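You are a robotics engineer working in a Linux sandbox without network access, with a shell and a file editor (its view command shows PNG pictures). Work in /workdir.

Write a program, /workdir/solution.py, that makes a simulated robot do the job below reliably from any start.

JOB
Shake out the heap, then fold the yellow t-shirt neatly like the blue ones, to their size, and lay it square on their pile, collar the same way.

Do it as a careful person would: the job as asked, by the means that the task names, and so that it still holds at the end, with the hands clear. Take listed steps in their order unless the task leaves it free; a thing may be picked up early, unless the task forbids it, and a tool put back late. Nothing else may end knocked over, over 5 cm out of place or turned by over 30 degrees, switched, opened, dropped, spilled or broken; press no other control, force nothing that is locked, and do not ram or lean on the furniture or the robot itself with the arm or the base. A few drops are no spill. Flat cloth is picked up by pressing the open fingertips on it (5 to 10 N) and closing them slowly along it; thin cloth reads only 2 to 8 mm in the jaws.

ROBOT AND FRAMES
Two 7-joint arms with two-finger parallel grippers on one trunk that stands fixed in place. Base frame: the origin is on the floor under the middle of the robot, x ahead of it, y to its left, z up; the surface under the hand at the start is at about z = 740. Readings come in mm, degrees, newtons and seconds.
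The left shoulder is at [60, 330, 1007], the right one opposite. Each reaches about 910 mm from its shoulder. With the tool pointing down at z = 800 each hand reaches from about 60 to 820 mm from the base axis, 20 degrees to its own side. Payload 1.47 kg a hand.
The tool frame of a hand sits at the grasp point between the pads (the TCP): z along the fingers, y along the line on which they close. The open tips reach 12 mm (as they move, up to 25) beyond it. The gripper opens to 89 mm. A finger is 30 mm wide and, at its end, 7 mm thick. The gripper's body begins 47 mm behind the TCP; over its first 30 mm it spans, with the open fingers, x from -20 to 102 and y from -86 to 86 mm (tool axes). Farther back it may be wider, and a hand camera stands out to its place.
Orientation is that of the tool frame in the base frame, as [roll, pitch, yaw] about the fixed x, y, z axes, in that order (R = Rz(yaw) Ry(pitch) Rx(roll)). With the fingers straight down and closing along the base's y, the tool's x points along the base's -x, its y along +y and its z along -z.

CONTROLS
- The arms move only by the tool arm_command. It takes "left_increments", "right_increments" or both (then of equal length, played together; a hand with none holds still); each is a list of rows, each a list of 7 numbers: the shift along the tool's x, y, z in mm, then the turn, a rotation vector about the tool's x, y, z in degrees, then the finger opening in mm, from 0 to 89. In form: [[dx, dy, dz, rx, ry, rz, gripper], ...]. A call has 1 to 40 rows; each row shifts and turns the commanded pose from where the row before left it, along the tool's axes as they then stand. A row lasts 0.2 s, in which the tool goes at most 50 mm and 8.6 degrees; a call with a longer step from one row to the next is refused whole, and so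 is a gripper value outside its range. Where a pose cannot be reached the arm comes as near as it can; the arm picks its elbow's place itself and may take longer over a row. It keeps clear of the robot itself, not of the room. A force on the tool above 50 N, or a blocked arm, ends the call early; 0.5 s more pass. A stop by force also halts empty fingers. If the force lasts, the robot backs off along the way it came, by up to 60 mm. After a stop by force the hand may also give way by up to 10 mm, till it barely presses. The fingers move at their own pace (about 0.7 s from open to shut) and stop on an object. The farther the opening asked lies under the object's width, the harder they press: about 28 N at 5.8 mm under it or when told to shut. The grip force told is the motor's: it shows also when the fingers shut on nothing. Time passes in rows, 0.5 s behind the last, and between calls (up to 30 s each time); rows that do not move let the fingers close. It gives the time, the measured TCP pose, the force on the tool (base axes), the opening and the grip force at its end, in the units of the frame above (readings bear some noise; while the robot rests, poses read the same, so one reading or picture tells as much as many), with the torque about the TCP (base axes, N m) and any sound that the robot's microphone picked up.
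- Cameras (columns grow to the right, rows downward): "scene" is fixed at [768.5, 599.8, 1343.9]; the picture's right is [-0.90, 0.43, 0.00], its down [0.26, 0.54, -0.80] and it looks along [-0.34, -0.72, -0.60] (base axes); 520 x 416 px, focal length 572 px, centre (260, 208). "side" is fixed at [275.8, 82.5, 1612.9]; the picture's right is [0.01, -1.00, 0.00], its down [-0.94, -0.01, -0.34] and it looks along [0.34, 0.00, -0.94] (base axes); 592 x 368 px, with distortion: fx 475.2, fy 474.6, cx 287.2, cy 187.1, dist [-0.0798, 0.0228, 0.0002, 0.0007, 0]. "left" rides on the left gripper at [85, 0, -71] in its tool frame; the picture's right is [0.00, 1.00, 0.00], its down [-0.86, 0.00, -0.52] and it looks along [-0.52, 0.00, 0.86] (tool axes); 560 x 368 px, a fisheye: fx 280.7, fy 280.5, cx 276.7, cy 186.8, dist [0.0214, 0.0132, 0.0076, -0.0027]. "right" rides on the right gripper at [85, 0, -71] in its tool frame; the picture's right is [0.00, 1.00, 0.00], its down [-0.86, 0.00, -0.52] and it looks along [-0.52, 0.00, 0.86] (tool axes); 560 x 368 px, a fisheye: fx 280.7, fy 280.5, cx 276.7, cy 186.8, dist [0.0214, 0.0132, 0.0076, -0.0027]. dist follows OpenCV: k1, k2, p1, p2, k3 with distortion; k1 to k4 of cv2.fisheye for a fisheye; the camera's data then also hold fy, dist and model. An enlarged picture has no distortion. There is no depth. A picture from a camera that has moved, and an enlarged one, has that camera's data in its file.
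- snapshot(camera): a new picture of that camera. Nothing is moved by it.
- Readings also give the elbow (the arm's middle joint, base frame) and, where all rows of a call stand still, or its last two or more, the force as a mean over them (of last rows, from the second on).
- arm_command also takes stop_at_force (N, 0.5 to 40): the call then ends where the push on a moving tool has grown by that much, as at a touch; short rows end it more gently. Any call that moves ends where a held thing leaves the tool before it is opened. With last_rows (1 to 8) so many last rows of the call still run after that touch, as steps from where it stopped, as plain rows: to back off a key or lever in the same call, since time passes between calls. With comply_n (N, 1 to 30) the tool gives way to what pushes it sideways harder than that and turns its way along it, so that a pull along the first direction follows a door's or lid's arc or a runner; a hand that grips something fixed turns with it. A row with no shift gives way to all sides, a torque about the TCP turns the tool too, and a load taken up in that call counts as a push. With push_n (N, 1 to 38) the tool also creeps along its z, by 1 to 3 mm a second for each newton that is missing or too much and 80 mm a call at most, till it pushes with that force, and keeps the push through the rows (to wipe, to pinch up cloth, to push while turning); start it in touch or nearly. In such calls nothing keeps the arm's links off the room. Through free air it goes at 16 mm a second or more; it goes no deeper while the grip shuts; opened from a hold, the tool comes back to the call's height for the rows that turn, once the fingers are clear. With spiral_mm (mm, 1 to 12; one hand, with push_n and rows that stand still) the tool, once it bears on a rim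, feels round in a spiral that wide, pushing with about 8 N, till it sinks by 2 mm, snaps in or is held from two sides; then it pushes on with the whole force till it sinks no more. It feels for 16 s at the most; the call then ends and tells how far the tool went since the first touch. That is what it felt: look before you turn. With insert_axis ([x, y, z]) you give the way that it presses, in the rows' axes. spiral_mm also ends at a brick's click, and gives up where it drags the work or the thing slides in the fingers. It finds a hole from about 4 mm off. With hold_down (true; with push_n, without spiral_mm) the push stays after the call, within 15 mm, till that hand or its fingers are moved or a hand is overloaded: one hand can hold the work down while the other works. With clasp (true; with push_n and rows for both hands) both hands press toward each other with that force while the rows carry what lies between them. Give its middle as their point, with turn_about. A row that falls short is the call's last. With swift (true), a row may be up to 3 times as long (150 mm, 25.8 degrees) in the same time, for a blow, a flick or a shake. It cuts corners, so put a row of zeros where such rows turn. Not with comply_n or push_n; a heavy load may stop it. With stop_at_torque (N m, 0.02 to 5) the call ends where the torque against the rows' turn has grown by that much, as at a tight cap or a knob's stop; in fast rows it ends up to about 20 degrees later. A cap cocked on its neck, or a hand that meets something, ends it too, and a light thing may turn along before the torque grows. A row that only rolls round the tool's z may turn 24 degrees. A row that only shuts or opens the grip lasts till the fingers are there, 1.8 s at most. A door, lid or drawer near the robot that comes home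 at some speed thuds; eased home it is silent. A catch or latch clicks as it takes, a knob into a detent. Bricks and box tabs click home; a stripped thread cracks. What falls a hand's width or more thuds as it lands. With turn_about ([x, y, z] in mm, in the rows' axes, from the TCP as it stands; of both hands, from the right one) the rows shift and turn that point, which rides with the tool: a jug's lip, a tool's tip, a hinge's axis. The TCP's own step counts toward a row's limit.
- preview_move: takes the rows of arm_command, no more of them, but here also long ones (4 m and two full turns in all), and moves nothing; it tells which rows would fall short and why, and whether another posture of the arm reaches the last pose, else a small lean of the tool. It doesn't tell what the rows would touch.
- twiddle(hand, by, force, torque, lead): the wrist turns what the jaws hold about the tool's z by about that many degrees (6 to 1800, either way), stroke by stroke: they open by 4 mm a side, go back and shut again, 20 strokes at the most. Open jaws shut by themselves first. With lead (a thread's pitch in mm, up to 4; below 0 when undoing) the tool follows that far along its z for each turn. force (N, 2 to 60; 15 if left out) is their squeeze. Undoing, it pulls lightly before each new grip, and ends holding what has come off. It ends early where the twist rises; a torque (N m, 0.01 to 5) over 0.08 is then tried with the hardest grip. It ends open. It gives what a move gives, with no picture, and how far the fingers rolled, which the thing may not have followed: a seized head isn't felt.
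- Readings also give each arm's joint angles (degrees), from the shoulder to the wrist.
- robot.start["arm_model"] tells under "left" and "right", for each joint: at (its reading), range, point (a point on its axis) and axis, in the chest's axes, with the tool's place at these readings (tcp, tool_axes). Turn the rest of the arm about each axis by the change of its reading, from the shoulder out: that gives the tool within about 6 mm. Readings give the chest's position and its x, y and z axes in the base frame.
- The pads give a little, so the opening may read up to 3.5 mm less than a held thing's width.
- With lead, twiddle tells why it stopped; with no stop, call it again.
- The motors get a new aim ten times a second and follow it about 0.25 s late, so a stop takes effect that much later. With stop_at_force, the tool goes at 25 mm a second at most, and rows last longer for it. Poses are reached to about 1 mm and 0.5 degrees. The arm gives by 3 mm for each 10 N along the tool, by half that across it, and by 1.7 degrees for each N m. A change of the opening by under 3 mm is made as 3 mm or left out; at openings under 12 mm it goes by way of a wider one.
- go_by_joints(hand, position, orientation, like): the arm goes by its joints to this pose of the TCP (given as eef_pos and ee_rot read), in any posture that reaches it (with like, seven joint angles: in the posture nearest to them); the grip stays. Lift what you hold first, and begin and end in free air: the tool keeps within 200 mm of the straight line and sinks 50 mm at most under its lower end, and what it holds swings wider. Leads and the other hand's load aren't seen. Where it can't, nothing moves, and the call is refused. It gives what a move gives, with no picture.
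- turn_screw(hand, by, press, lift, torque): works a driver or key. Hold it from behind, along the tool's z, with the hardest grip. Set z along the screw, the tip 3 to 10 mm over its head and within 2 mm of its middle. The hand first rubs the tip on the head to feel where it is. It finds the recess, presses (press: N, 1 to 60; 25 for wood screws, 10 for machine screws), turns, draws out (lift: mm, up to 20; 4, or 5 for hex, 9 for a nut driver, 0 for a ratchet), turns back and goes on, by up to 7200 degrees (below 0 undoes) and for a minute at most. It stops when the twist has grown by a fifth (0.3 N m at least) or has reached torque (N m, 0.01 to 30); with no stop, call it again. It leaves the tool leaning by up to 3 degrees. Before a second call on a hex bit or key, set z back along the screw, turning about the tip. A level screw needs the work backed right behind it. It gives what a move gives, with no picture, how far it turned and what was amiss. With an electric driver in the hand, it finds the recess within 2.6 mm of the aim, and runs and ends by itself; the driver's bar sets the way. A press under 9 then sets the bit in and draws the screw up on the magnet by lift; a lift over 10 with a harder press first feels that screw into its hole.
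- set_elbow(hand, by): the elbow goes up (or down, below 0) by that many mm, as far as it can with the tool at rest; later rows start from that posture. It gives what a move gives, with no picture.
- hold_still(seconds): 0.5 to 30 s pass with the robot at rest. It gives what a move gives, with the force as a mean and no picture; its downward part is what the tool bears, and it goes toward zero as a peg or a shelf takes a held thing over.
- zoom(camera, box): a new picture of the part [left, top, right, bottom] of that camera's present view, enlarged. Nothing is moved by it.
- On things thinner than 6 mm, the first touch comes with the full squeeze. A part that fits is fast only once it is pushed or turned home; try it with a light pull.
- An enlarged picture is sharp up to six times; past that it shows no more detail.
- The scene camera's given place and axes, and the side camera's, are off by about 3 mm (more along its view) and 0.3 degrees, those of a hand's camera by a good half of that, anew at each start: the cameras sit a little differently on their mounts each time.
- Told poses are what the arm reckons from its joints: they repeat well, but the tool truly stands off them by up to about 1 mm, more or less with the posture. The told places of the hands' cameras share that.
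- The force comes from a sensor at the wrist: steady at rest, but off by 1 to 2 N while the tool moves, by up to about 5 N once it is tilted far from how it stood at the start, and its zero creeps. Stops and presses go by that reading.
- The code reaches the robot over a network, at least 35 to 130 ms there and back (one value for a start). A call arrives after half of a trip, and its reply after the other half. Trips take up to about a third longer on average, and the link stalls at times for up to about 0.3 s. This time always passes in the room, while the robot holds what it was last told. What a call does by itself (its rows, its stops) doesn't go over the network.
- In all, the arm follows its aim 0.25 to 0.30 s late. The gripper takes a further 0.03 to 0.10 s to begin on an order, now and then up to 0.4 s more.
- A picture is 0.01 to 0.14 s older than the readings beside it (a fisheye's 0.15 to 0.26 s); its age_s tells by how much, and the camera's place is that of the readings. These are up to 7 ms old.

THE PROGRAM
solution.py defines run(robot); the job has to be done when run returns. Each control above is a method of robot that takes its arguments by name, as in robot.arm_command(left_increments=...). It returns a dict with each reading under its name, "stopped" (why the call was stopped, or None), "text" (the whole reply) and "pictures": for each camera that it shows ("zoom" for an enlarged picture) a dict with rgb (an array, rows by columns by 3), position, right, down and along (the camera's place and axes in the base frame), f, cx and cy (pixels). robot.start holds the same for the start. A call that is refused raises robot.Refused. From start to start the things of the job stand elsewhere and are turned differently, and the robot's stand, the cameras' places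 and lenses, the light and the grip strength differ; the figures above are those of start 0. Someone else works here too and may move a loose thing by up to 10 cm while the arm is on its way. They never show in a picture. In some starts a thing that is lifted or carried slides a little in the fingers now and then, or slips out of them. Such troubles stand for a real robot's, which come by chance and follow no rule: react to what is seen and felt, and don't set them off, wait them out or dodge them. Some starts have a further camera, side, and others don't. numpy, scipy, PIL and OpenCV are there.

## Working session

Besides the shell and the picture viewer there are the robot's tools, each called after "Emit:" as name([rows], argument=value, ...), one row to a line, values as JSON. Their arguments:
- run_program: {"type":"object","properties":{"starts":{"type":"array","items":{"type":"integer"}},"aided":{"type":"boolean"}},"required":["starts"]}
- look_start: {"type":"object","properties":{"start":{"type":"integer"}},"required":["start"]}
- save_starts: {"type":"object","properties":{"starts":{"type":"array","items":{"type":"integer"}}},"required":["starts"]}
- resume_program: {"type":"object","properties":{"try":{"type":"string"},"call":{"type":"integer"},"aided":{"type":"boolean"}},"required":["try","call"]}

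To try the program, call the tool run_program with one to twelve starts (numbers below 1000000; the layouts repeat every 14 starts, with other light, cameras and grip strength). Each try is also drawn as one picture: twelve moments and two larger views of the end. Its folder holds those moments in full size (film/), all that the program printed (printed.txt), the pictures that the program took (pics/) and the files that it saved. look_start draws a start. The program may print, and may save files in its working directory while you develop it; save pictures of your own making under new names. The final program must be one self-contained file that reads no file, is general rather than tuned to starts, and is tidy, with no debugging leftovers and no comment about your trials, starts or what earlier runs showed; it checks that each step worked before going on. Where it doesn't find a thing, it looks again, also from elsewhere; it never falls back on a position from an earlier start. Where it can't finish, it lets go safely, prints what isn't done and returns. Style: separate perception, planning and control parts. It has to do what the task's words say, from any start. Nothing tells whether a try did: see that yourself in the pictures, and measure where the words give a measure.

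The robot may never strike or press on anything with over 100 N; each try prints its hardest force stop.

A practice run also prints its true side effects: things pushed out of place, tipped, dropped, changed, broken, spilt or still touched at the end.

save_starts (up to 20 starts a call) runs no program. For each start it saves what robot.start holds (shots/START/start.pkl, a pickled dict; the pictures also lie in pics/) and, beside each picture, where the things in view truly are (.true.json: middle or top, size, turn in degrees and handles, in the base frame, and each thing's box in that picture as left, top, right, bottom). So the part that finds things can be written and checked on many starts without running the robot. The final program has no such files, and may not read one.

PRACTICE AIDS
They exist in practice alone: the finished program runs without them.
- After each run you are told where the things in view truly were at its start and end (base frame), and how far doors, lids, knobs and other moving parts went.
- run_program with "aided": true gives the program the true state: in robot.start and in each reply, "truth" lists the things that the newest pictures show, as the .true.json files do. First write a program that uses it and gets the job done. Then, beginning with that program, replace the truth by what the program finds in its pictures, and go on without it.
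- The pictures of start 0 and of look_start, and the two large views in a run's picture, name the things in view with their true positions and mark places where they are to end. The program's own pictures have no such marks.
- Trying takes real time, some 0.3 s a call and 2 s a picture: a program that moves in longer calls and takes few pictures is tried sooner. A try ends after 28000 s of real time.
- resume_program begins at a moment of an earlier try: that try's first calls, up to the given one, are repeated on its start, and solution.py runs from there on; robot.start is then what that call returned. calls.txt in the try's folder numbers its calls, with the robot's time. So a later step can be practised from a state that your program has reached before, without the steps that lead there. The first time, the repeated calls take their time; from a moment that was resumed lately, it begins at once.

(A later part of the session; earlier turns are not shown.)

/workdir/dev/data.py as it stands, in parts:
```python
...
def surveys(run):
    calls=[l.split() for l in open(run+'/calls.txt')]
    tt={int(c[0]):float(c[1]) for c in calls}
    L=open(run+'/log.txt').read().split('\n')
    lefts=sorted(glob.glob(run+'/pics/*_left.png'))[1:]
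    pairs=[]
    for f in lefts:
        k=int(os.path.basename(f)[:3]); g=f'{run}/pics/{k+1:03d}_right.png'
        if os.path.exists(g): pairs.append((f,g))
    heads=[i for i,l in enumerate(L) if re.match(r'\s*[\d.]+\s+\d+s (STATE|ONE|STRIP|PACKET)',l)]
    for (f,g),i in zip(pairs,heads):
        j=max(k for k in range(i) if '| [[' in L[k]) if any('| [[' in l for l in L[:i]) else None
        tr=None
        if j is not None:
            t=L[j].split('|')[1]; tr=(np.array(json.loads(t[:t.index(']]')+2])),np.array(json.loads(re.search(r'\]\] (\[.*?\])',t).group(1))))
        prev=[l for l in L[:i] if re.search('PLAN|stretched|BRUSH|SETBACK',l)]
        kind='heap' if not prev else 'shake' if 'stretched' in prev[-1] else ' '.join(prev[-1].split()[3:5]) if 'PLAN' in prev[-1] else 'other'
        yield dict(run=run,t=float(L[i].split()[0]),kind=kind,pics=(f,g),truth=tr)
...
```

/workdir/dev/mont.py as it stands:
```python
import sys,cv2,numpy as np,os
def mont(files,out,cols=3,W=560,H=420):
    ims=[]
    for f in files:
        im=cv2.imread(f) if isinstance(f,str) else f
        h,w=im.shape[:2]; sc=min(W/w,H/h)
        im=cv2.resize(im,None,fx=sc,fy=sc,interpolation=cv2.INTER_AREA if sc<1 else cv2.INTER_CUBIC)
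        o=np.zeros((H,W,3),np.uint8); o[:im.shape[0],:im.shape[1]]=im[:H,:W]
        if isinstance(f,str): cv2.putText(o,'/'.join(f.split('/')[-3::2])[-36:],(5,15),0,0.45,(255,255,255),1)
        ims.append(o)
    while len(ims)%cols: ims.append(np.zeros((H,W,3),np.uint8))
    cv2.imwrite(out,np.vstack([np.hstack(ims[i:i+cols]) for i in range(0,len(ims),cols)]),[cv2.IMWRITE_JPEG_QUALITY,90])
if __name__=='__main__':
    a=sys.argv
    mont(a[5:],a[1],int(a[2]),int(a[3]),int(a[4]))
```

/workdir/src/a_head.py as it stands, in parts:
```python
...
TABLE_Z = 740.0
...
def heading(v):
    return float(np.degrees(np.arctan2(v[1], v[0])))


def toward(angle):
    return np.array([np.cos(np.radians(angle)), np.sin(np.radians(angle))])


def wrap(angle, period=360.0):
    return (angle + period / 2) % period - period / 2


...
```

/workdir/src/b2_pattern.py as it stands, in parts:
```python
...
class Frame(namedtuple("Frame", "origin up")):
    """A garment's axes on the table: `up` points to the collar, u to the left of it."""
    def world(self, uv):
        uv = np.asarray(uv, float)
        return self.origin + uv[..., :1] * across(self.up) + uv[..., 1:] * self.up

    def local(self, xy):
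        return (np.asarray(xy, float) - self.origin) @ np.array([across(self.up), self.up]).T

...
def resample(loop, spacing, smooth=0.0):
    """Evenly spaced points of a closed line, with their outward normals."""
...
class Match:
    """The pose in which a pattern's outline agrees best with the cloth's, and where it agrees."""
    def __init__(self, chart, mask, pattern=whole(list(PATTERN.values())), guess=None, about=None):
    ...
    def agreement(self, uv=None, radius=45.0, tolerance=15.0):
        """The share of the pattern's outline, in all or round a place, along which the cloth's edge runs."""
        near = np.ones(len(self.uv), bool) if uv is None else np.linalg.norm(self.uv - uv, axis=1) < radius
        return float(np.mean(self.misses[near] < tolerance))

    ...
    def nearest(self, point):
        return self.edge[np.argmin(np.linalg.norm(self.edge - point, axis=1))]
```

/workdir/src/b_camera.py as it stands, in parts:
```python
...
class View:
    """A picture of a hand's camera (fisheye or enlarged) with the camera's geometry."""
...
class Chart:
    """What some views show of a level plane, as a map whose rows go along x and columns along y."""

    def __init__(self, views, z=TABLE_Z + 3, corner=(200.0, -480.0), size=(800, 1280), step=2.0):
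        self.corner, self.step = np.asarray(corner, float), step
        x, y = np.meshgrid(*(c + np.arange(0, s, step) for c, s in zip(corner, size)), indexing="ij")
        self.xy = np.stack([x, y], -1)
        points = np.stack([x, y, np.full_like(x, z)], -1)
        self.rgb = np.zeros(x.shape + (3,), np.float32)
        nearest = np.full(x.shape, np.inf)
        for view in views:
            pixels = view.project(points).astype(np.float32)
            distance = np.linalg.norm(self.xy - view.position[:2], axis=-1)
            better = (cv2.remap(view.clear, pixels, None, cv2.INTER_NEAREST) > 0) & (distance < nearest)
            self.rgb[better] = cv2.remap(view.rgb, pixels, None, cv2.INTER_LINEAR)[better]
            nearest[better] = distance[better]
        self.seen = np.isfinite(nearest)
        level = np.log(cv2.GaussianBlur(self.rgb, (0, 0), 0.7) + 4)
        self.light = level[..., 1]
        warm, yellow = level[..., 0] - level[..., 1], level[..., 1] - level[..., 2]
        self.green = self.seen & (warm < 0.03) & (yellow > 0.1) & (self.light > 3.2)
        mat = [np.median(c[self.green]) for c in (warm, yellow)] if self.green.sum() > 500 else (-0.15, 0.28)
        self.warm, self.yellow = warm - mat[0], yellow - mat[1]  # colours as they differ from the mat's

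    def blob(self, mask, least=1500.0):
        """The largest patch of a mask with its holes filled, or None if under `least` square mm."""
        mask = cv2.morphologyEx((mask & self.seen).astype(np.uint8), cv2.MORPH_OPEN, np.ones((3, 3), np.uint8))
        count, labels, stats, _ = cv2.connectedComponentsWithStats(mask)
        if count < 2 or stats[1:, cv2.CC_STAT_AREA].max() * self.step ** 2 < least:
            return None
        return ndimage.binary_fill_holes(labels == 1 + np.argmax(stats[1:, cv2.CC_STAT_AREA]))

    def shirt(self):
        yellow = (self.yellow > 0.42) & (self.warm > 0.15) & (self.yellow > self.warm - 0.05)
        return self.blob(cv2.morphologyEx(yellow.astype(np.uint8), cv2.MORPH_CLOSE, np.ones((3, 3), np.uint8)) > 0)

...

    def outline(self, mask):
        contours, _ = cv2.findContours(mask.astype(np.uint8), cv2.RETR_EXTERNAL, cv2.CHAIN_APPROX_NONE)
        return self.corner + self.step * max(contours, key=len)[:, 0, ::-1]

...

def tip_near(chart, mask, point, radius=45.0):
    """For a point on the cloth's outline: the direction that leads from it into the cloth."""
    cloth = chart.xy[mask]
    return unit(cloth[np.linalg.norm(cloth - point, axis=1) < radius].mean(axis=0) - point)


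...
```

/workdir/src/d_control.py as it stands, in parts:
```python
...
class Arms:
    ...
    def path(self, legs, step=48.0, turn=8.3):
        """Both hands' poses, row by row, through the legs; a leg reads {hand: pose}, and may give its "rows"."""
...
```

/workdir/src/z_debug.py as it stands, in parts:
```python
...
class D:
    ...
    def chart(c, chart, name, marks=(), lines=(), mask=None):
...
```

```bash
cd /workdir; python dev/mont.py tmp/m1.jpg 4 440 400 $(for s in 0 1 2 3 4 5 6 7 8 9 10 11; do ls runs/014_start$s/pics/*_zoom.png | head -1; done); grep -h "STATE\|ONE\|STRIP\|layout\|SETBACK" runs/014_start{0,1,2,3,4,5,6,7,8,9,10,11}/log.txt | cut -c1-200
```

```text
   0.0     0s layout 0 {shoulders:1 depth:26 tuck:shallow beyond:8 ridge:40 direct:False over:0 peel:14}
  11.0    32s STATE heap merit 0.14 shoulders [0,0.5] hem 0 0 sides 0 collar 0 front False up 90 [439,-158] area 24556
  90.3  1281s STATE shake merit 0.26 shoulders [0,0] hem 0 0.18 sides 0 collar 0 front False up 142 [541,-47] area 70812
 168.6  2484s STATE shake merit 0.54 shoulders [0,0] hem 1 1 sides 1 collar 0 front False up -179 [706,78] area 105660
 196.1  2826s STATE hem merit 0.79 shoulders [1,1] hem 1 1 sides 1 collar 1 front True up 0.6 [357,72] area 144936
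 221.4  3021s ONE 0.79 1 [[151,153,153,215,244,170],[-91,-91,-91,-92,-94,-92]]
   0.0     0s layout 1 {shoulders:1 depth:26 tuck:steep beyond:8 ridge:40 direct:False over:0 peel:26}
   9.2    30s STATE heap merit 0.14 shoulders [0,0.88] hem 0 0 sides 0 collar 0 front False up 64 [324,-191] area 27864
  79.3  1078s STATE shake merit 0.43 shoulders [1,1] hem 0 0 sides 0 collar 1 front True up -49 [264,112] area 83140
 108.7  1346s STATE shoulders merit 0.55 shoulders [0,0.88] hem 0.92 1 sides 0.42 collar 0.31 front True up 2.51 [357,-4.93] area 123108
 139.8  1637s STATE hem merit 0.81 shoulders [1,1] hem 1 1 sides 1 collar 1 front True up -2.55 [372,-28] area 138412
 165.9  1809s ONE 0.69 0.85 [[92,90,91,92,96,95],[-149,-148,-147,-170,-178,-173]]
 192.1  2176s STRIP 0.95 1 [[94,91,89,89,93,96],[-96,-91,-89,-89,-94,-96]]
   0.0     0s layout 2 {shoulders:-1 depth:26 tuck:shallow beyond:8 ridge:54 direct:True over:0 peel:26}
   9.2    28s STATE heap merit 0.14 shoulders [0,0.38] hem 0 0 sides 0 collar 0 front False up 93 [452,-168] area 24232
  82.4  1186s STATE shake merit 0.17 shoulders [0,0] hem 0.18 1 sides 0 collar 0 front False up -144 [511,181] area 51676
 165.9  2514s STATE shake merit 0.57 shoulders [1,1] hem 0 0 sides 0 collar 1 front True up 38 [299,-53] area 97996
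 194.3  2856s STATE shoulders merit 0.54 shoulders [0.75,1] hem 0 0.27 sides 0 collar 1 front False up 171 [716,4.61] area 119100
   0.0     0s layout 3 {shoulders:-1 depth:20 tuck:steep beyond:8 ridge:40 direct:False over:0 peel:14}
  10.0    31s STATE heap merit 0.15 shoulders [0,0.5] hem 0 0 sides 0 collar 0 front False up 92 [446,-169] area 24204
  79.9  1094s STATE shake merit 0.55 shoulders [0,0] hem 1 1 sides 1 collar 0 front False up -179 [693,83] area 108216
 108.9  1319s STATE hem merit 0.81 shoulders [1,1] hem 1 1 sides 1 collar 1 front True up -1.16 [353,69] area 141484
 133.1  1549s ONE 0.86 0.96 [[160,158,158,218,245,169],[-90,-96,-96,-94,-94,-93]]
 159.3  1775s STRIP 0.92 0.97 [[92,93,91,92,93,89],[-91,-93,-93,-90,-92,-91]]
   0.0     0s layout 4 {shoulders:1 depth:20 tuck:shallow beyond:40 ridge:40 direct:False over:0 peel:14}
   8.9    29s STATE heap merit 0.16 shoulders [0,0.75] hem 0 0 sides 0 collar 0 front False up -117 [795,253] area 27536
  78.4  1040s STATE shake merit 0.6 shoulders [1,1] hem 0 0 sides 0 collar 1 front False up 40 [298,-167] area 102664
 107.2  1292s STATE shoulders merit 0.66 shoulders [1,1] hem 0.27 1 sides 0.83 collar 1 front False up 2.66 [349,-39] area 132580
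 135.8  1587s STATE hem merit 0.58 shoulders [1,1] hem 0.83 1 sides 1 collar 0.81 front True up 180 [752,-17.33] area 136600
 162.0  1795s ONE 0.77 0.88 [[158,158,154,183,196,168],[-94,-94,-92,-92,-94,-98]]
 188.0  1939s STRIP 0.83 0.97 [[92,92,85,83,88,92],[-90,-92,-89,-89,-92,-92]]
   0.0     0s layout 5 {shoulders:1 depth:20 tuck:steep beyond:40 ridge:54 direct:False over:0 peel:26}
   9.3    27s STATE heap merit 0.15 shoulders [0.62,0] hem 0 0 sides 0 collar 0 front False up 45 [431,-252] area 27276
  79.1   997s STATE shake merit 0.52 shoulders [1,1] hem 0 0 sides 0 collar 1 front True up -35 [285,84] area 92576
 109.1  1345s STATE shoulders merit 0.56 shoulders [1,1] hem 0.33 1 sides 0.83 collar 1 front True up -1.28 [351,-16.91] area 126852
 139.8  1677s STATE hem merit 0.65 shoulders [1,1] hem 0.45 1 sides 1 collar 1 front True up -4.53 [330,-42] area 143500
 164.4  1794s ONE 0.64 0.73 [[90,91,91,91,95,97],[-151,-154,-155,-194,-200,-167]]
 188.9  2014s STRIP 0.8 0.91 [[95,91,89,89,94,97],[-92,-90,-90,-92,-93,-92]]
   0.0     0s layout 6 {shoulders:-1 depth:26 tuck:shallow beyond:40 ridge:40 direct:True over:15 peel:26}
   9.8    27s STATE heap merit 0.16 shoulders [0,0.75] hem 0 0 sides 0 collar 0 front False up -119 [795,247] area 27916
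  87.5  1110s STATE shake merit 0.19 shoulders [1,1] hem 0 0 sides 0 collar 1 front False up 4.4 [95,-19.99] area 52532
 161.7  2307s STATE shake merit 0.16 shoulders [0.12,0.25] hem 0 0 sides 0 collar 0.75 front False up -64 [274,121] area 44420
   0.0     0s layout 7 {shoulders:-1 depth:26 tuck:steep beyond:40 ridge:40 direct:False over:15 peel:14}
   9.2    26s STATE heap merit 0.14 shoulders [1,0] hem 0 0 sides 0 collar 0 front False up 14.24 [276,-153] area 27568
  81.1   995s STATE shake merit 0.55 shoulders [1,1] hem 0 0 sides 0 collar 1 front False up 40 [286,-148] area 95544
 112.9  1241s STATE shoulders merit 0.64 shoulders [1,0.62] hem 0.92 1 sides 1 collar 0.38 front True up 178 [728,-30] area 134580
 142.3  1525s STATE hem merit 0.7 shoulders [1,1] hem 1 1 sides 1 collar 0.75 front True up -180 [745,-22] area 136464
 169.0  1746s STATE hem merit 0.76 shoulders [1,1] hem 1 1 sides 1 collar 0.94 front True up -179 [747,-15.59] area 136008
 194.7  1919s ONE 0.73 0.82 [[161,156,155,174,192,173],[-93,-94,-93,-92,-93,-93]]
 220.2  2202s STRIP 0.82 0.89 [[93,91,90,86,89,95],[-91,-91,-90,-90,-91,-92]]
   0.0     0s layout 8 {shoulders:1 depth:26 tuck:shallow beyond:8 ridge:54 direct:False over:15 peel:14}
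   9.3    26s STATE heap merit 0.14 shoulders [0,0.38] hem 0 0 sides 0 collar 0 front False up 91 [441,-160] area 23996
  81.2  1082s STATE shake merit 0.4 shoulders [1,1] hem 0 0 sides 0 collar 1 front False up -30 [201,213] area 71808
 108.3  1423s STATE shoulders merit 0.43 shoulders [1,1] hem 0 0 sides 0 collar 1 front False up -2.75 [355,80] area 73916
 140.5  1732s STATE shoulders merit 0.43 shoulders [1,1] hem 0 0 sides 0 collar 1 front False up 1.48 [360,62] area 74304
 171.5  2052s STATE shoulders merit 0.41 shoulders [0.88,1] hem 0 0 sides 0 collar 1 front False up 0.56 [358,59] area 73748
 201.2  2468s STATE shoulders merit 0.35 shoulders [1,1] hem 0 0 sides 0 collar 1 front False up 0.25 [357,65] area 71668
   0.0     0s layout 9 {shoulders:1 depth:20 tuck:steep beyond:8 ridge:40 direct:False over:15 peel:26}
   9.3    33s STATE heap merit 0.14 shoulders [0,0.38] hem 0 0 sides 0 collar 0 front False up 93 [450,-166] area 23756
  91.2  1273s STATE shake merit 0.52 shoulders [0,0] hem 1 1 sides 1 collar 0 front False up 178 [690,58] area 105596
 121.5  1599s STATE hem merit 0.82 shoulders [1,1] hem 1 1 sides 1 collar 1 front True up 0.66 [354,74] area 139912
 147.0  1792s ONE 0.79 0.92 [[143,145,151,215,242,164],[-91,-93,-91,-93,-94,-91]]
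 174.2  1938s STRIP 0.91 1 [[90,89,92,90,93,87],[-88,-89,-90,-92,-91,-91]]
   0.0     0s layout 10 {shoulders:-1 depth:20 tuck:shallow beyond:8 ridge:40 direct:True over:15 peel:26}
   9.4    28s STATE heap merit 0.13 shoulders [0.38,0] hem 0 0 sides 0 collar 0 front False up 45 [433,-249] area 26820
  77.3   967s STATE shake merit 0.5 shoulders [1,1] hem 0 0 sides 0 collar 1 front True up -36 [290,89] area 96656
 105.4  1308s STATE shoulders merit 0.44 shoulders [0.62,0.25] hem 0.09 0.27 sides 0.08 collar 0.69 front False up 178 [720,-27] area 123304
 137.2  1560s STATE hem merit 0.52 shoulders [1,1] hem 0.33 1 sides 0 collar 1 front True up -4.78 [362,-33] area 129732
 163.0  1722s ONE 0.61 0.68 [[100,94,91,90,91,104],[-133,-136,-141,-158,-183,-163]]
 187.9  1854s STRIP 0.71 0.98 [[90,83,79,80,83,96],[-90,-89,-88,-90,-94,-95]]
   0.0     0s layout 11 {shoulders:-1 depth:20 tuck:steep beyond:8 ridge:54 direct:False over:15 peel:14}
   9.2    26s STATE heap merit 0.14 shoulders [0,0.38] hem 0 0 sides 0 collar 0 front False up 92 [446,-163] area 24364
  82.9  1091s STATE shake merit 0.49 shoulders [1,1] hem 0 0 sides 0 collar 1 front True up 44 [279,-74] area 87472
 111.7  1399s STATE shoulders merit 0.55 shoulders [1,1] hem 0.36 1 sides 0 collar 1 front False up 177 [717,43] area 128444
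 139.2  1656s STATE hem merit 0.67 shoulders [1,1] hem 0.09 0.73 sides 0.33 collar 1 front True up -2.41 [359,78] area 137712
 164.4  1806s ONE 0.67 0.8 [[115,127,139,216,218,159],[-91,-95,-95,-94,-93,-92]]
 191.3  2058s STRIP 0.81 0.92 [[99,96,94,95,111,119],[-92,-99,-97,-95,-96,-96]]
```

View /workdir/tmp/m1.jpg

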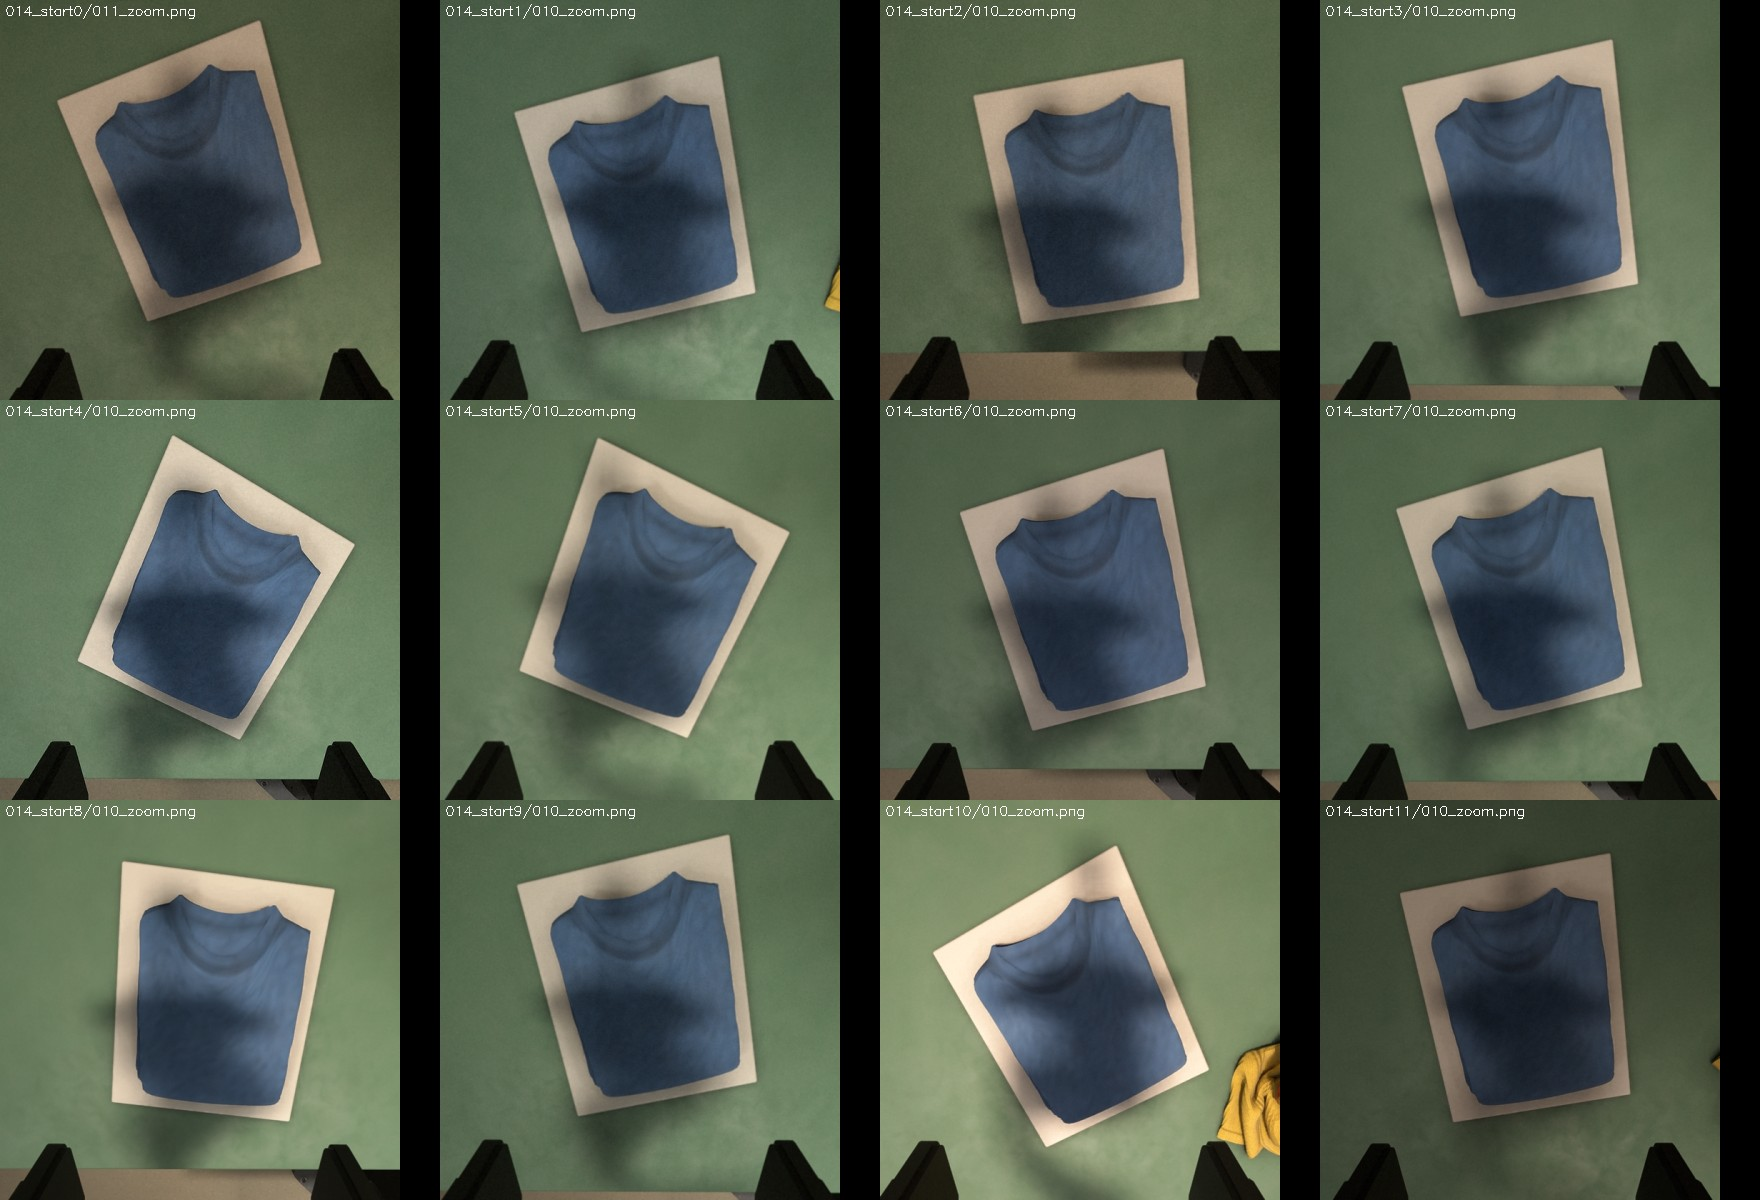

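```bash
cd /workdir; ls runs/014_start10/*.jpg runs/014_start1/*.jpg runs/014_start11/*.jpg; python dev/mont.py tmp/m1.jpg 3 640 400 runs/014_start10/d0[4-8]*.jpg runs/014_start1/d0[5-6]*.jpg runs/014_start11/d0[5-6]*.jpg runs/014_start4/d06*.jpg runs/014_start7/d0[67]*.jpg
```

```text
runs/014_start1/d01_heap.jpg
runs/014_start1/d02_tail.jpg
runs/014_start1/d03_tail.jpg
runs/014_start1/d04_laid.jpg
runs/014_start1/d05_laid.jpg
runs/014_start1/d06_laid.jpg
runs/014_start1/d07_one.jpg
runs/014_start1/d08_strip.jpg
runs/014_start1/d09_packet.jpg
runs/014_start10/d01_heap.jpg
runs/014_start10/d02_tail.jpg
runs/014_start10/d03_tail.jpg
runs/014_start10/d04_laid.jpg
runs/014_start10/d05_laid.jpg
runs/014_start10/d06_laid.jpg
runs/014_start10/d07_one.jpg
runs/014_start10/d08_strip.jpg
runs/014_start11/d01_heap.jpg
runs/014_start11/d02_tail.jpg
runs/014_start11/d03_tail.jpg
runs/014_start11/d04_laid.jpg
runs/014_start11/d05_laid.jpg
runs/014_start11/d06_laid.jpg
runs/014_start11/d07_one.jpg
runs/014_start11/d08_strip.jpg
runs/014_start11/d09_packet.jpg
```

View /workdir/tmp/m1.jpg

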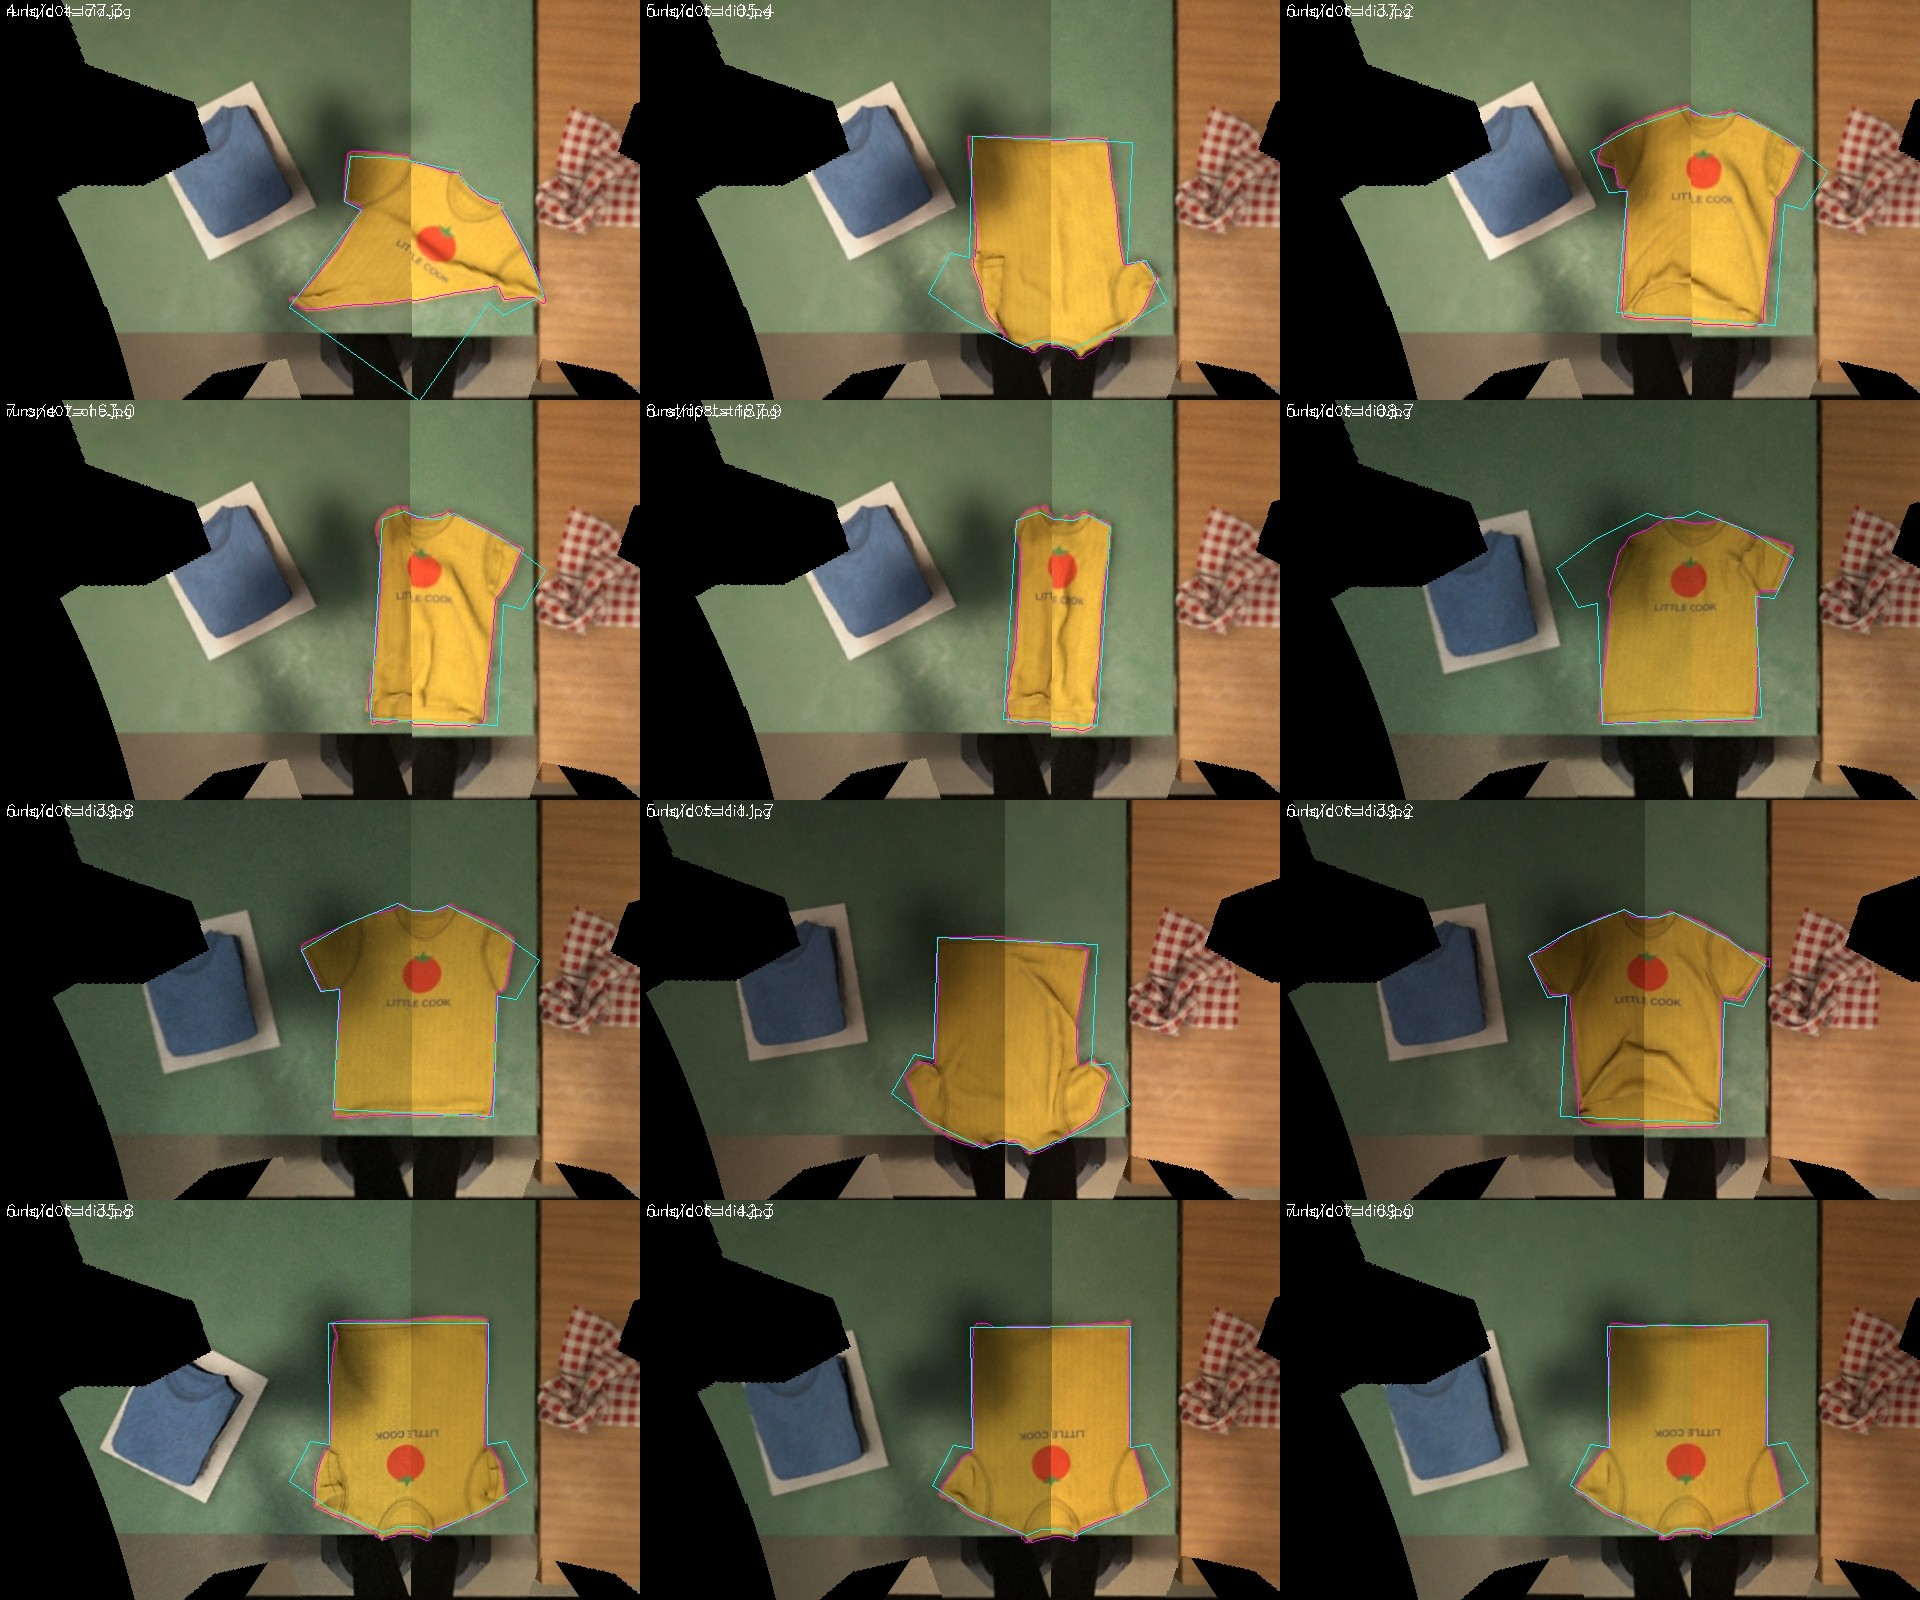

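```bash
cd /workdir; cat dev/util.py; cat runs/014_start10/pics/009_left.json | head -c 700; echo; mkdir -p old; cp -r src old/src_v1
python - <<'E'
import re
p='/workdir/src/b_camera.py'
s=open(p).read()
s=s.replace('''    def __init__(self, views, z=TABLE_Z + 3, corner=(200.0, -480.0), size=(800, 1280), step=2.0):
        self.corner, self.step = np.asarray(corner, float), step
''','''    def __init__(self, views, height=3.0, corner=(200.0, -480.0), size=(860, 1300), step=2.0):
        self.views, self.corner, self.step = views, np.asarray(corner, float), step
''').replace("np.full_like(x, z)","np.full_like(x, TABLE_Z + height)")
s=s.replace('''    def outline(self, mask):''','''    def board(self):
        """The white board, with all that lies on it."""
        blue, white = self.yellow < -0.3, (self.warm > 0.13) & (self.yellow < self.warm - 0.15) & (self.yellow < 0.1)
        table = hull_of(self.green) & (self.xy[..., 0] > self.table_corner()[0] + 4)
        return self.blob(ndimage.binary_fill_holes(ndimage.binary_closing((blue | white) & table, iterations=2)), 30000)

    def print_up(self, mask):
        """Whether the red print on the shirt's front shows."""
        return (mask & (self.warm > 0.95)).sum() * self.step ** 2 > 600

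    def table_corner(self):
        """x of the mat's near edge and y of its right edge."""
        mat = self.blob(self.green)
        near = self.xy[np.argmax(mat, axis=0), 0, 0][mat.sum(axis=0) > 40]
        right = self.xy[0, np.argmax(mat, axis=1), 1][mat.sum(axis=1) > 40]
        return np.array([np.percentile(near, 20), np.percentile(right, 20)])

    def outline(self, mask):''')
s=s.replace('''def tip_near(''','''def hull_of(mask):
    points = cv2.convexHull(np.argwhere(mask)[:, ::-1].astype(np.int32))
    return cv2.fillConvexPoly(np.zeros(mask.shape, np.uint8), points, 1) > 0


def tip_near(''')
open(p,'w').write(s)
E
cat > src/b3_box.py <<'E'


class Box(namedtuple("Box", "frame width length")):
    """A rectangle on the table, with its frame at the middle."""

    def corners(self):
        return self.frame.world(np.array([[1, 1], [1, -1], [-1, -1], [-1, 1]]) * [self.width / 2, self.length / 2])

    def end(self, sign, beyond=0.0):
        """The middle of the collar's end (sign 1) or of the other, or a point so much farther out."""
        return self.frame.world((0, sign * (self.length / 2 + beyond)))


def box_of(chart, mask, up, trim=3.0):
    """The rectangle that a patch's edges follow, with its axis near `up`."""
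    outline, normals = resample(chart.outline(mask), 3.0, 4.0)
    angles = np.degrees(np.arctan2(normals[:, 1], normals[:, 0]))
    axis = np.degrees(np.angle(np.exp(4j * np.radians(angles)).sum())) / 4
    for _ in range(3):
        off = wrap(angles - axis, 90)
        axis += np.average(off, weights=np.exp(-(off / 10) ** 2))
    frame = Frame(np.zeros(2), toward(heading(up) + wrap(axis - heading(up), 90)))
    low, high = np.percentile(frame.local(outline), (trim, 100 - trim), axis=0)
    return Box(Frame(frame.world((low + high) / 2), frame.up), *(high - low))


def notch_of(chart, mask):
    """Where a folded shirt's outline is notched most: at its collar."""
    depth = ndimage.distance_transform_edt(hull_of(mask)) * ~mask
    return chart.xy[depth >= depth.max() - 1].mean(axis=0)


def creases(chart, mask):
    """The area in square mm of the sharp shading on the plain yellow parts of a patch."""
    plain = ndimage.binary_erosion(mask & (abs(chart.warm - 0.45) < 0.22) & (chart.yellow > 0.5), iterations=4)
    ridges = abs(cv2.GaussianBlur(chart.light, (0, 0), 1.0) - cv2.GaussianBlur(chart.light, (0, 0), 3.0))
    return ridges * plain
E
cat > dev/t1.py <<'E'
import sys,json,glob; sys.path.insert(0,'/workdir/dev')
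exec(''.join(open('/workdir/src/'+p).read() for p in ('a_head.py','b_camera.py','b2_pattern.py','b3_box.py')))
from PIL import Image
def load(path):
    d=json.load(open(path[:-4]+'.json')); d['rgb']=np.array(Image.open(path).convert('RGB')); return d
def grip(d,gap=89):
    A=np.array([d['right'],d['down'],d['along']],float).T @ np.array([[0,1,0],[-.855,0,-.519],[-.519,0,.855]])
    p=np.array(d['position'])-A@[85,0,-71]; half=gap/2
    boxes = [((-18, 18), (s * (half - 3), s * (half + 16)), (-40, 27 - half / 3.6)) for s in (1, -1)]
    boxes += [((-20, 20), (s * (half - 12), s * 95), (-70, -22)) for s in (1, -1)]
    boxes += [((-25, 25), (-70, 70), (-75, -48))]
    return [p + np.array(np.meshgrid(*b)).reshape(3, -1).T @ A.T for b in boxes]
def view(path,gap=89):
    d=load(path); return View(d,grip(d,gap))
PILES=[(651,537,20),(610,383,15),(522,595,9),(589,570,12),(562,430,-26),(624,468,-22),(550,471,17),(570,446,16),(548,568,-5),(600,553,13),(649,329,28),(629,478,11),(581,487,11),(605,380,5)]
def truth(n):
    out={}
    for f in glob.glob(f'/workdir/shots/{n}/**/*.true.json',recursive=True):
        d=json.load(open(f)); d=d['things'] if isinstance(d,dict) else d
        for t in d: out[t['name']+str(round(t['centre'][2]))]=t
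    return out
if __name__=='__main__':
  for n in range(12):
    L=sorted(glob.glob(f'/workdir/runs/014_start{n}/pics/*_left.png')); R=sorted(glob.glob(f'/workdir/runs/014_start{n}/pics/*_right.png'))
    c=Chart([view(L[1]),view(R[1])])
    v=view(L[2]); top=Chart([v],42); m=top.blue(); b=box_of(top,m,[1,0],0.5); nt=b.frame.local(notch_of(top,m))
    base=Chart([v],8); bm=base.board(); bb=box_of(base,bm,b.frame.up)
    T=truth(n); tb=[t for k,t in T.items() if 'board' in k]
    print(n,c.table_corner(),'blue',(b.frame.origin-PILES[n][:2]).round(),round(heading(b.frame.up)-PILES[n][2],1),round(b.width),round(b.length),'notch',nt.round(),'board',round(bb.width),round(bb.length),(bb.frame.origin-tb[0]['centre'][:2]).round() if tb else '',round(heading(bb.frame.up)-tb[0]['yaw']-90,1) if tb else '', 'col',[np.median(x[bm&~base.blue()]).round(2) for x in (base.warm,base.yellow)])
E
python dev/t1.py
```

```text
import sys,json,glob,os; sys.path.insert(0,'/workdir/dev')
from lib0 import *
def load(png):
    j=json.load(open(png[:-4]+'.json')); j['rgb']=cv2.imread(png)[:,:,::-1].copy(); return j
def lv(png): return View(load(png))
def ortho(v,x0=150,x1=1050,y0=-500,y1=900,res=1.5,z=741,grid=True):
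    X,Y=np.meshgrid(np.arange(x1,x0,-res),np.arange(y1,y0,-res),indexing='ij')
    u=v.project(np.stack([X,Y,np.full_like(X,z)],-1)).astype(np.float32)
    im=cv2.remap(v.rgb,u[...,0],u[...,1],cv2.INTER_CUBIC)[:,:,::-1].copy()
    if grid:
        for x in range(int(np.ceil(x0/100))*100,x1,100):
            r=int((x1-x)/res); cv2.putText(im,str(x),(0,r+4),0,0.4,(255,255,255),1)
            for y in range(int(np.ceil(y0/100))*100,y1,100):
                cv2.drawMarker(im,(int((y1-y)/res),r),(255,255,255),cv2.MARKER_CROSS,5)
        for y in range(int(np.ceil(y0/100))*100,y1,100): cv2.putText(im,str(y),(int((y1-y)/res)-12,10),0,0.4,(255,255,255),1)
    return im
{"position": [657.5, 335.1, 1139.4], "right": [0.0023, -1.0, 0.0015], "down": [-0.9693, -0.0018, 0.2458], "along": [-0.2458, -0.0021, -0.9693], "f": 280.7, "cx": 276.7, "cy": 186.8, "fy": 280.5, "dist": [0.0214, 0.0132, 0.0076, -0.0027], "model": "fisheye", "age_s": 0.168}
0 [ 322. -174.] blue [-3.  2.] 0.6 180 217 notch [  1. 100.] board 242 282 [-2.  2.] 0.0 col [np.float32(0.24), np.float32(-0.15)]
1 [ 324. -276.] blue [-1. -0.] 0.0 177 214 notch [ 0. 99.] board 240 280 [ 0. -0.] -0.5 col [np.float32(0.25), np.float32(-0.15)]
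2 [ 326. -176.] blue [-1.  1.] 0.8 177 214 notch [ 3. 99.] board 239 279   col [np.float32(0.24), np.float32(-0.16)]
3 [ 322. -176.] blue [-3. -2.] 0.8 178 214 notch [ 1. 99.] board 240 280 [-1. -3.] 0.1 col [np.float32(0.25), np.float32(-0.16)]
4 [ 326. -272.] blue [0. 2.] 0.1 178 216 notch [  1. 100.] board 239 279 [2. 1.] -0.2 col [np.float32(0.25), np.float32(-0.15)]
5 [ 326. -272.] blue [-0.  4.] 0.2 178 215 notch [  0. 100.] board 241 281 [2. 3.] -0.4 col [np.float32(0.25), np.float32(-0.16)]
6 [ 322. -268.] blue [-2.  0.] -0.4 178 216 notch [ 2. 99.] board 240 280 [-1. -1.] 0.2 col [np.float32(0.25), np.float32(-0.16)]
7 [ 324. -272.] blue [-1.  1.] 0.2 178 217 notch [  2. 100.] board 241 281 [1. 0.] -0.1 col [np.float32(0.25), np.float32(-0.16)]
8 [ 322. -172.] blue [-2.  4.] -0.2 179 216 notch [ 0. 99.] board 240 279   col [np.float32(0.24), np.float32(-0.15)]
9 [ 322. -172.] blue [-1.  1.] -0.1 179 216 notch [  1. 100.] board 242 282 [1. 0.] -0.7 col [np.float32(0.25), np.float32(-0.15)]
10 [ 324. -268.] blue [1. 5.] 0.6 179 216 notch [  3. 100.] board 241 280 [3. 5.] 0.1 col [np.float32(0.22), np.float32(-0.18)]
11 [ 324. -174.] blue [-2.  0.] -0.2 178 216 notch [ 1. 99.] board 240 280 [-0.  0.] 0.4 col [np.float32(0.25), np.float32(-0.16)]
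```

```bash
cd /workdir; python - <<'E'
p='/workdir/src/b_camera.py'
s=open(p).read()
s=s.replace('''        nearest = np.full(x.shape, np.inf)
        for view in views:
''','''        nearest, self.source = np.full(x.shape, np.inf), np.zeros(x.shape, np.uint8)
        for index, view in enumerate(views):
''').replace('''            nearest[better] = distance[better]
''','''            nearest[better], self.source[better] = distance[better], index
''')
open(p,'w').write(s)
p='/workdir/src/b3_box.py'
s=open(p).read()
s=s[:s.index('def creases')]+'''def creases(chart, mask):
    """Where the plain yellow parts of a patch show the shading of a crease."""
    plain = mask & (abs(chart.warm - 0.45) < 0.2) & (chart.yellow > 0.55)
    plain &= ndimage.maximum_filter(chart.source, 3) == ndimage.minimum_filter(chart.source, 3)
    shading = cv2.GaussianBlur(chart.light, (0, 0), 1.0) - cv2.GaussianBlur(chart.light, (0, 0), 2.5)
    return ndimage.binary_erosion(plain, iterations=5) & (abs(shading) > 0.025)
'''
open(p,'w').write(s)
E
cat > dev/t2.py <<'E'
from t1 import *
import re,os
ims=[]
for run in sorted(glob.glob('/workdir/runs/01[34]_start*')):
    L=sorted(glob.glob(run+'/pics/*_left.png'))[1:]
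    for l in L:
        k=int(os.path.basename(l)[:3]); r=f'{run}/pics/{k+1:03d}_right.png'
        if not os.path.exists(r): continue
        c=Chart([view(l),view(r)]); m=c.shirt()
        if m is None or m.sum()*4<120000 or not c.print_up(m): continue
        M=Match(c,m); uv=M.frame.local(c.xy); body=(abs(uv[...,0])<135)&(uv[...,1]>28)&(uv[...,1]<335)&~((abs(uv[...,0])<70)&(uv[...,1]>205))
        cr=creases(c,m)&body
        txt=f"{os.path.basename(run)[2:]} {k} cr {cr.sum()*4}"; t2=f"hem {min(M.agreement((s*160,0),60) for s in (1,-1)):.2f} sd {min(M.agreement((s*160,170),60) for s in (1,-1)):.2f} ag {M.agreement():.2f} A{M.area/1000:.0f}"
        im=np.clip(c.rgb,0,255).astype(np.uint8)[:,:,::-1].copy(); im[cr]=(255,0,0)
        ce=((M.frame.world((0,200))-c.corner)/2).astype(int); im=np.pad(im,((130,130),(130,130),(0,0)))[ce[0]:ce[0]+260,ce[1]:ce[1]+260][::-1,::-1].copy()
        cv2.putText(im,txt,(2,12),0,0.42,(255,255,255),1); cv2.putText(im,t2,(2,255),0,0.42,(255,255,255),1); ims.append(im)
while len(ims)%7: ims.append(np.zeros_like(ims[0]))
cv2.imwrite('/workdir/tmp/m1.jpg',np.vstack([np.hstack(ims[i:i+7]) for i in range(0,len(ims),7)]))
E
cd dev; python t2.py
```

```text
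(no output)
```

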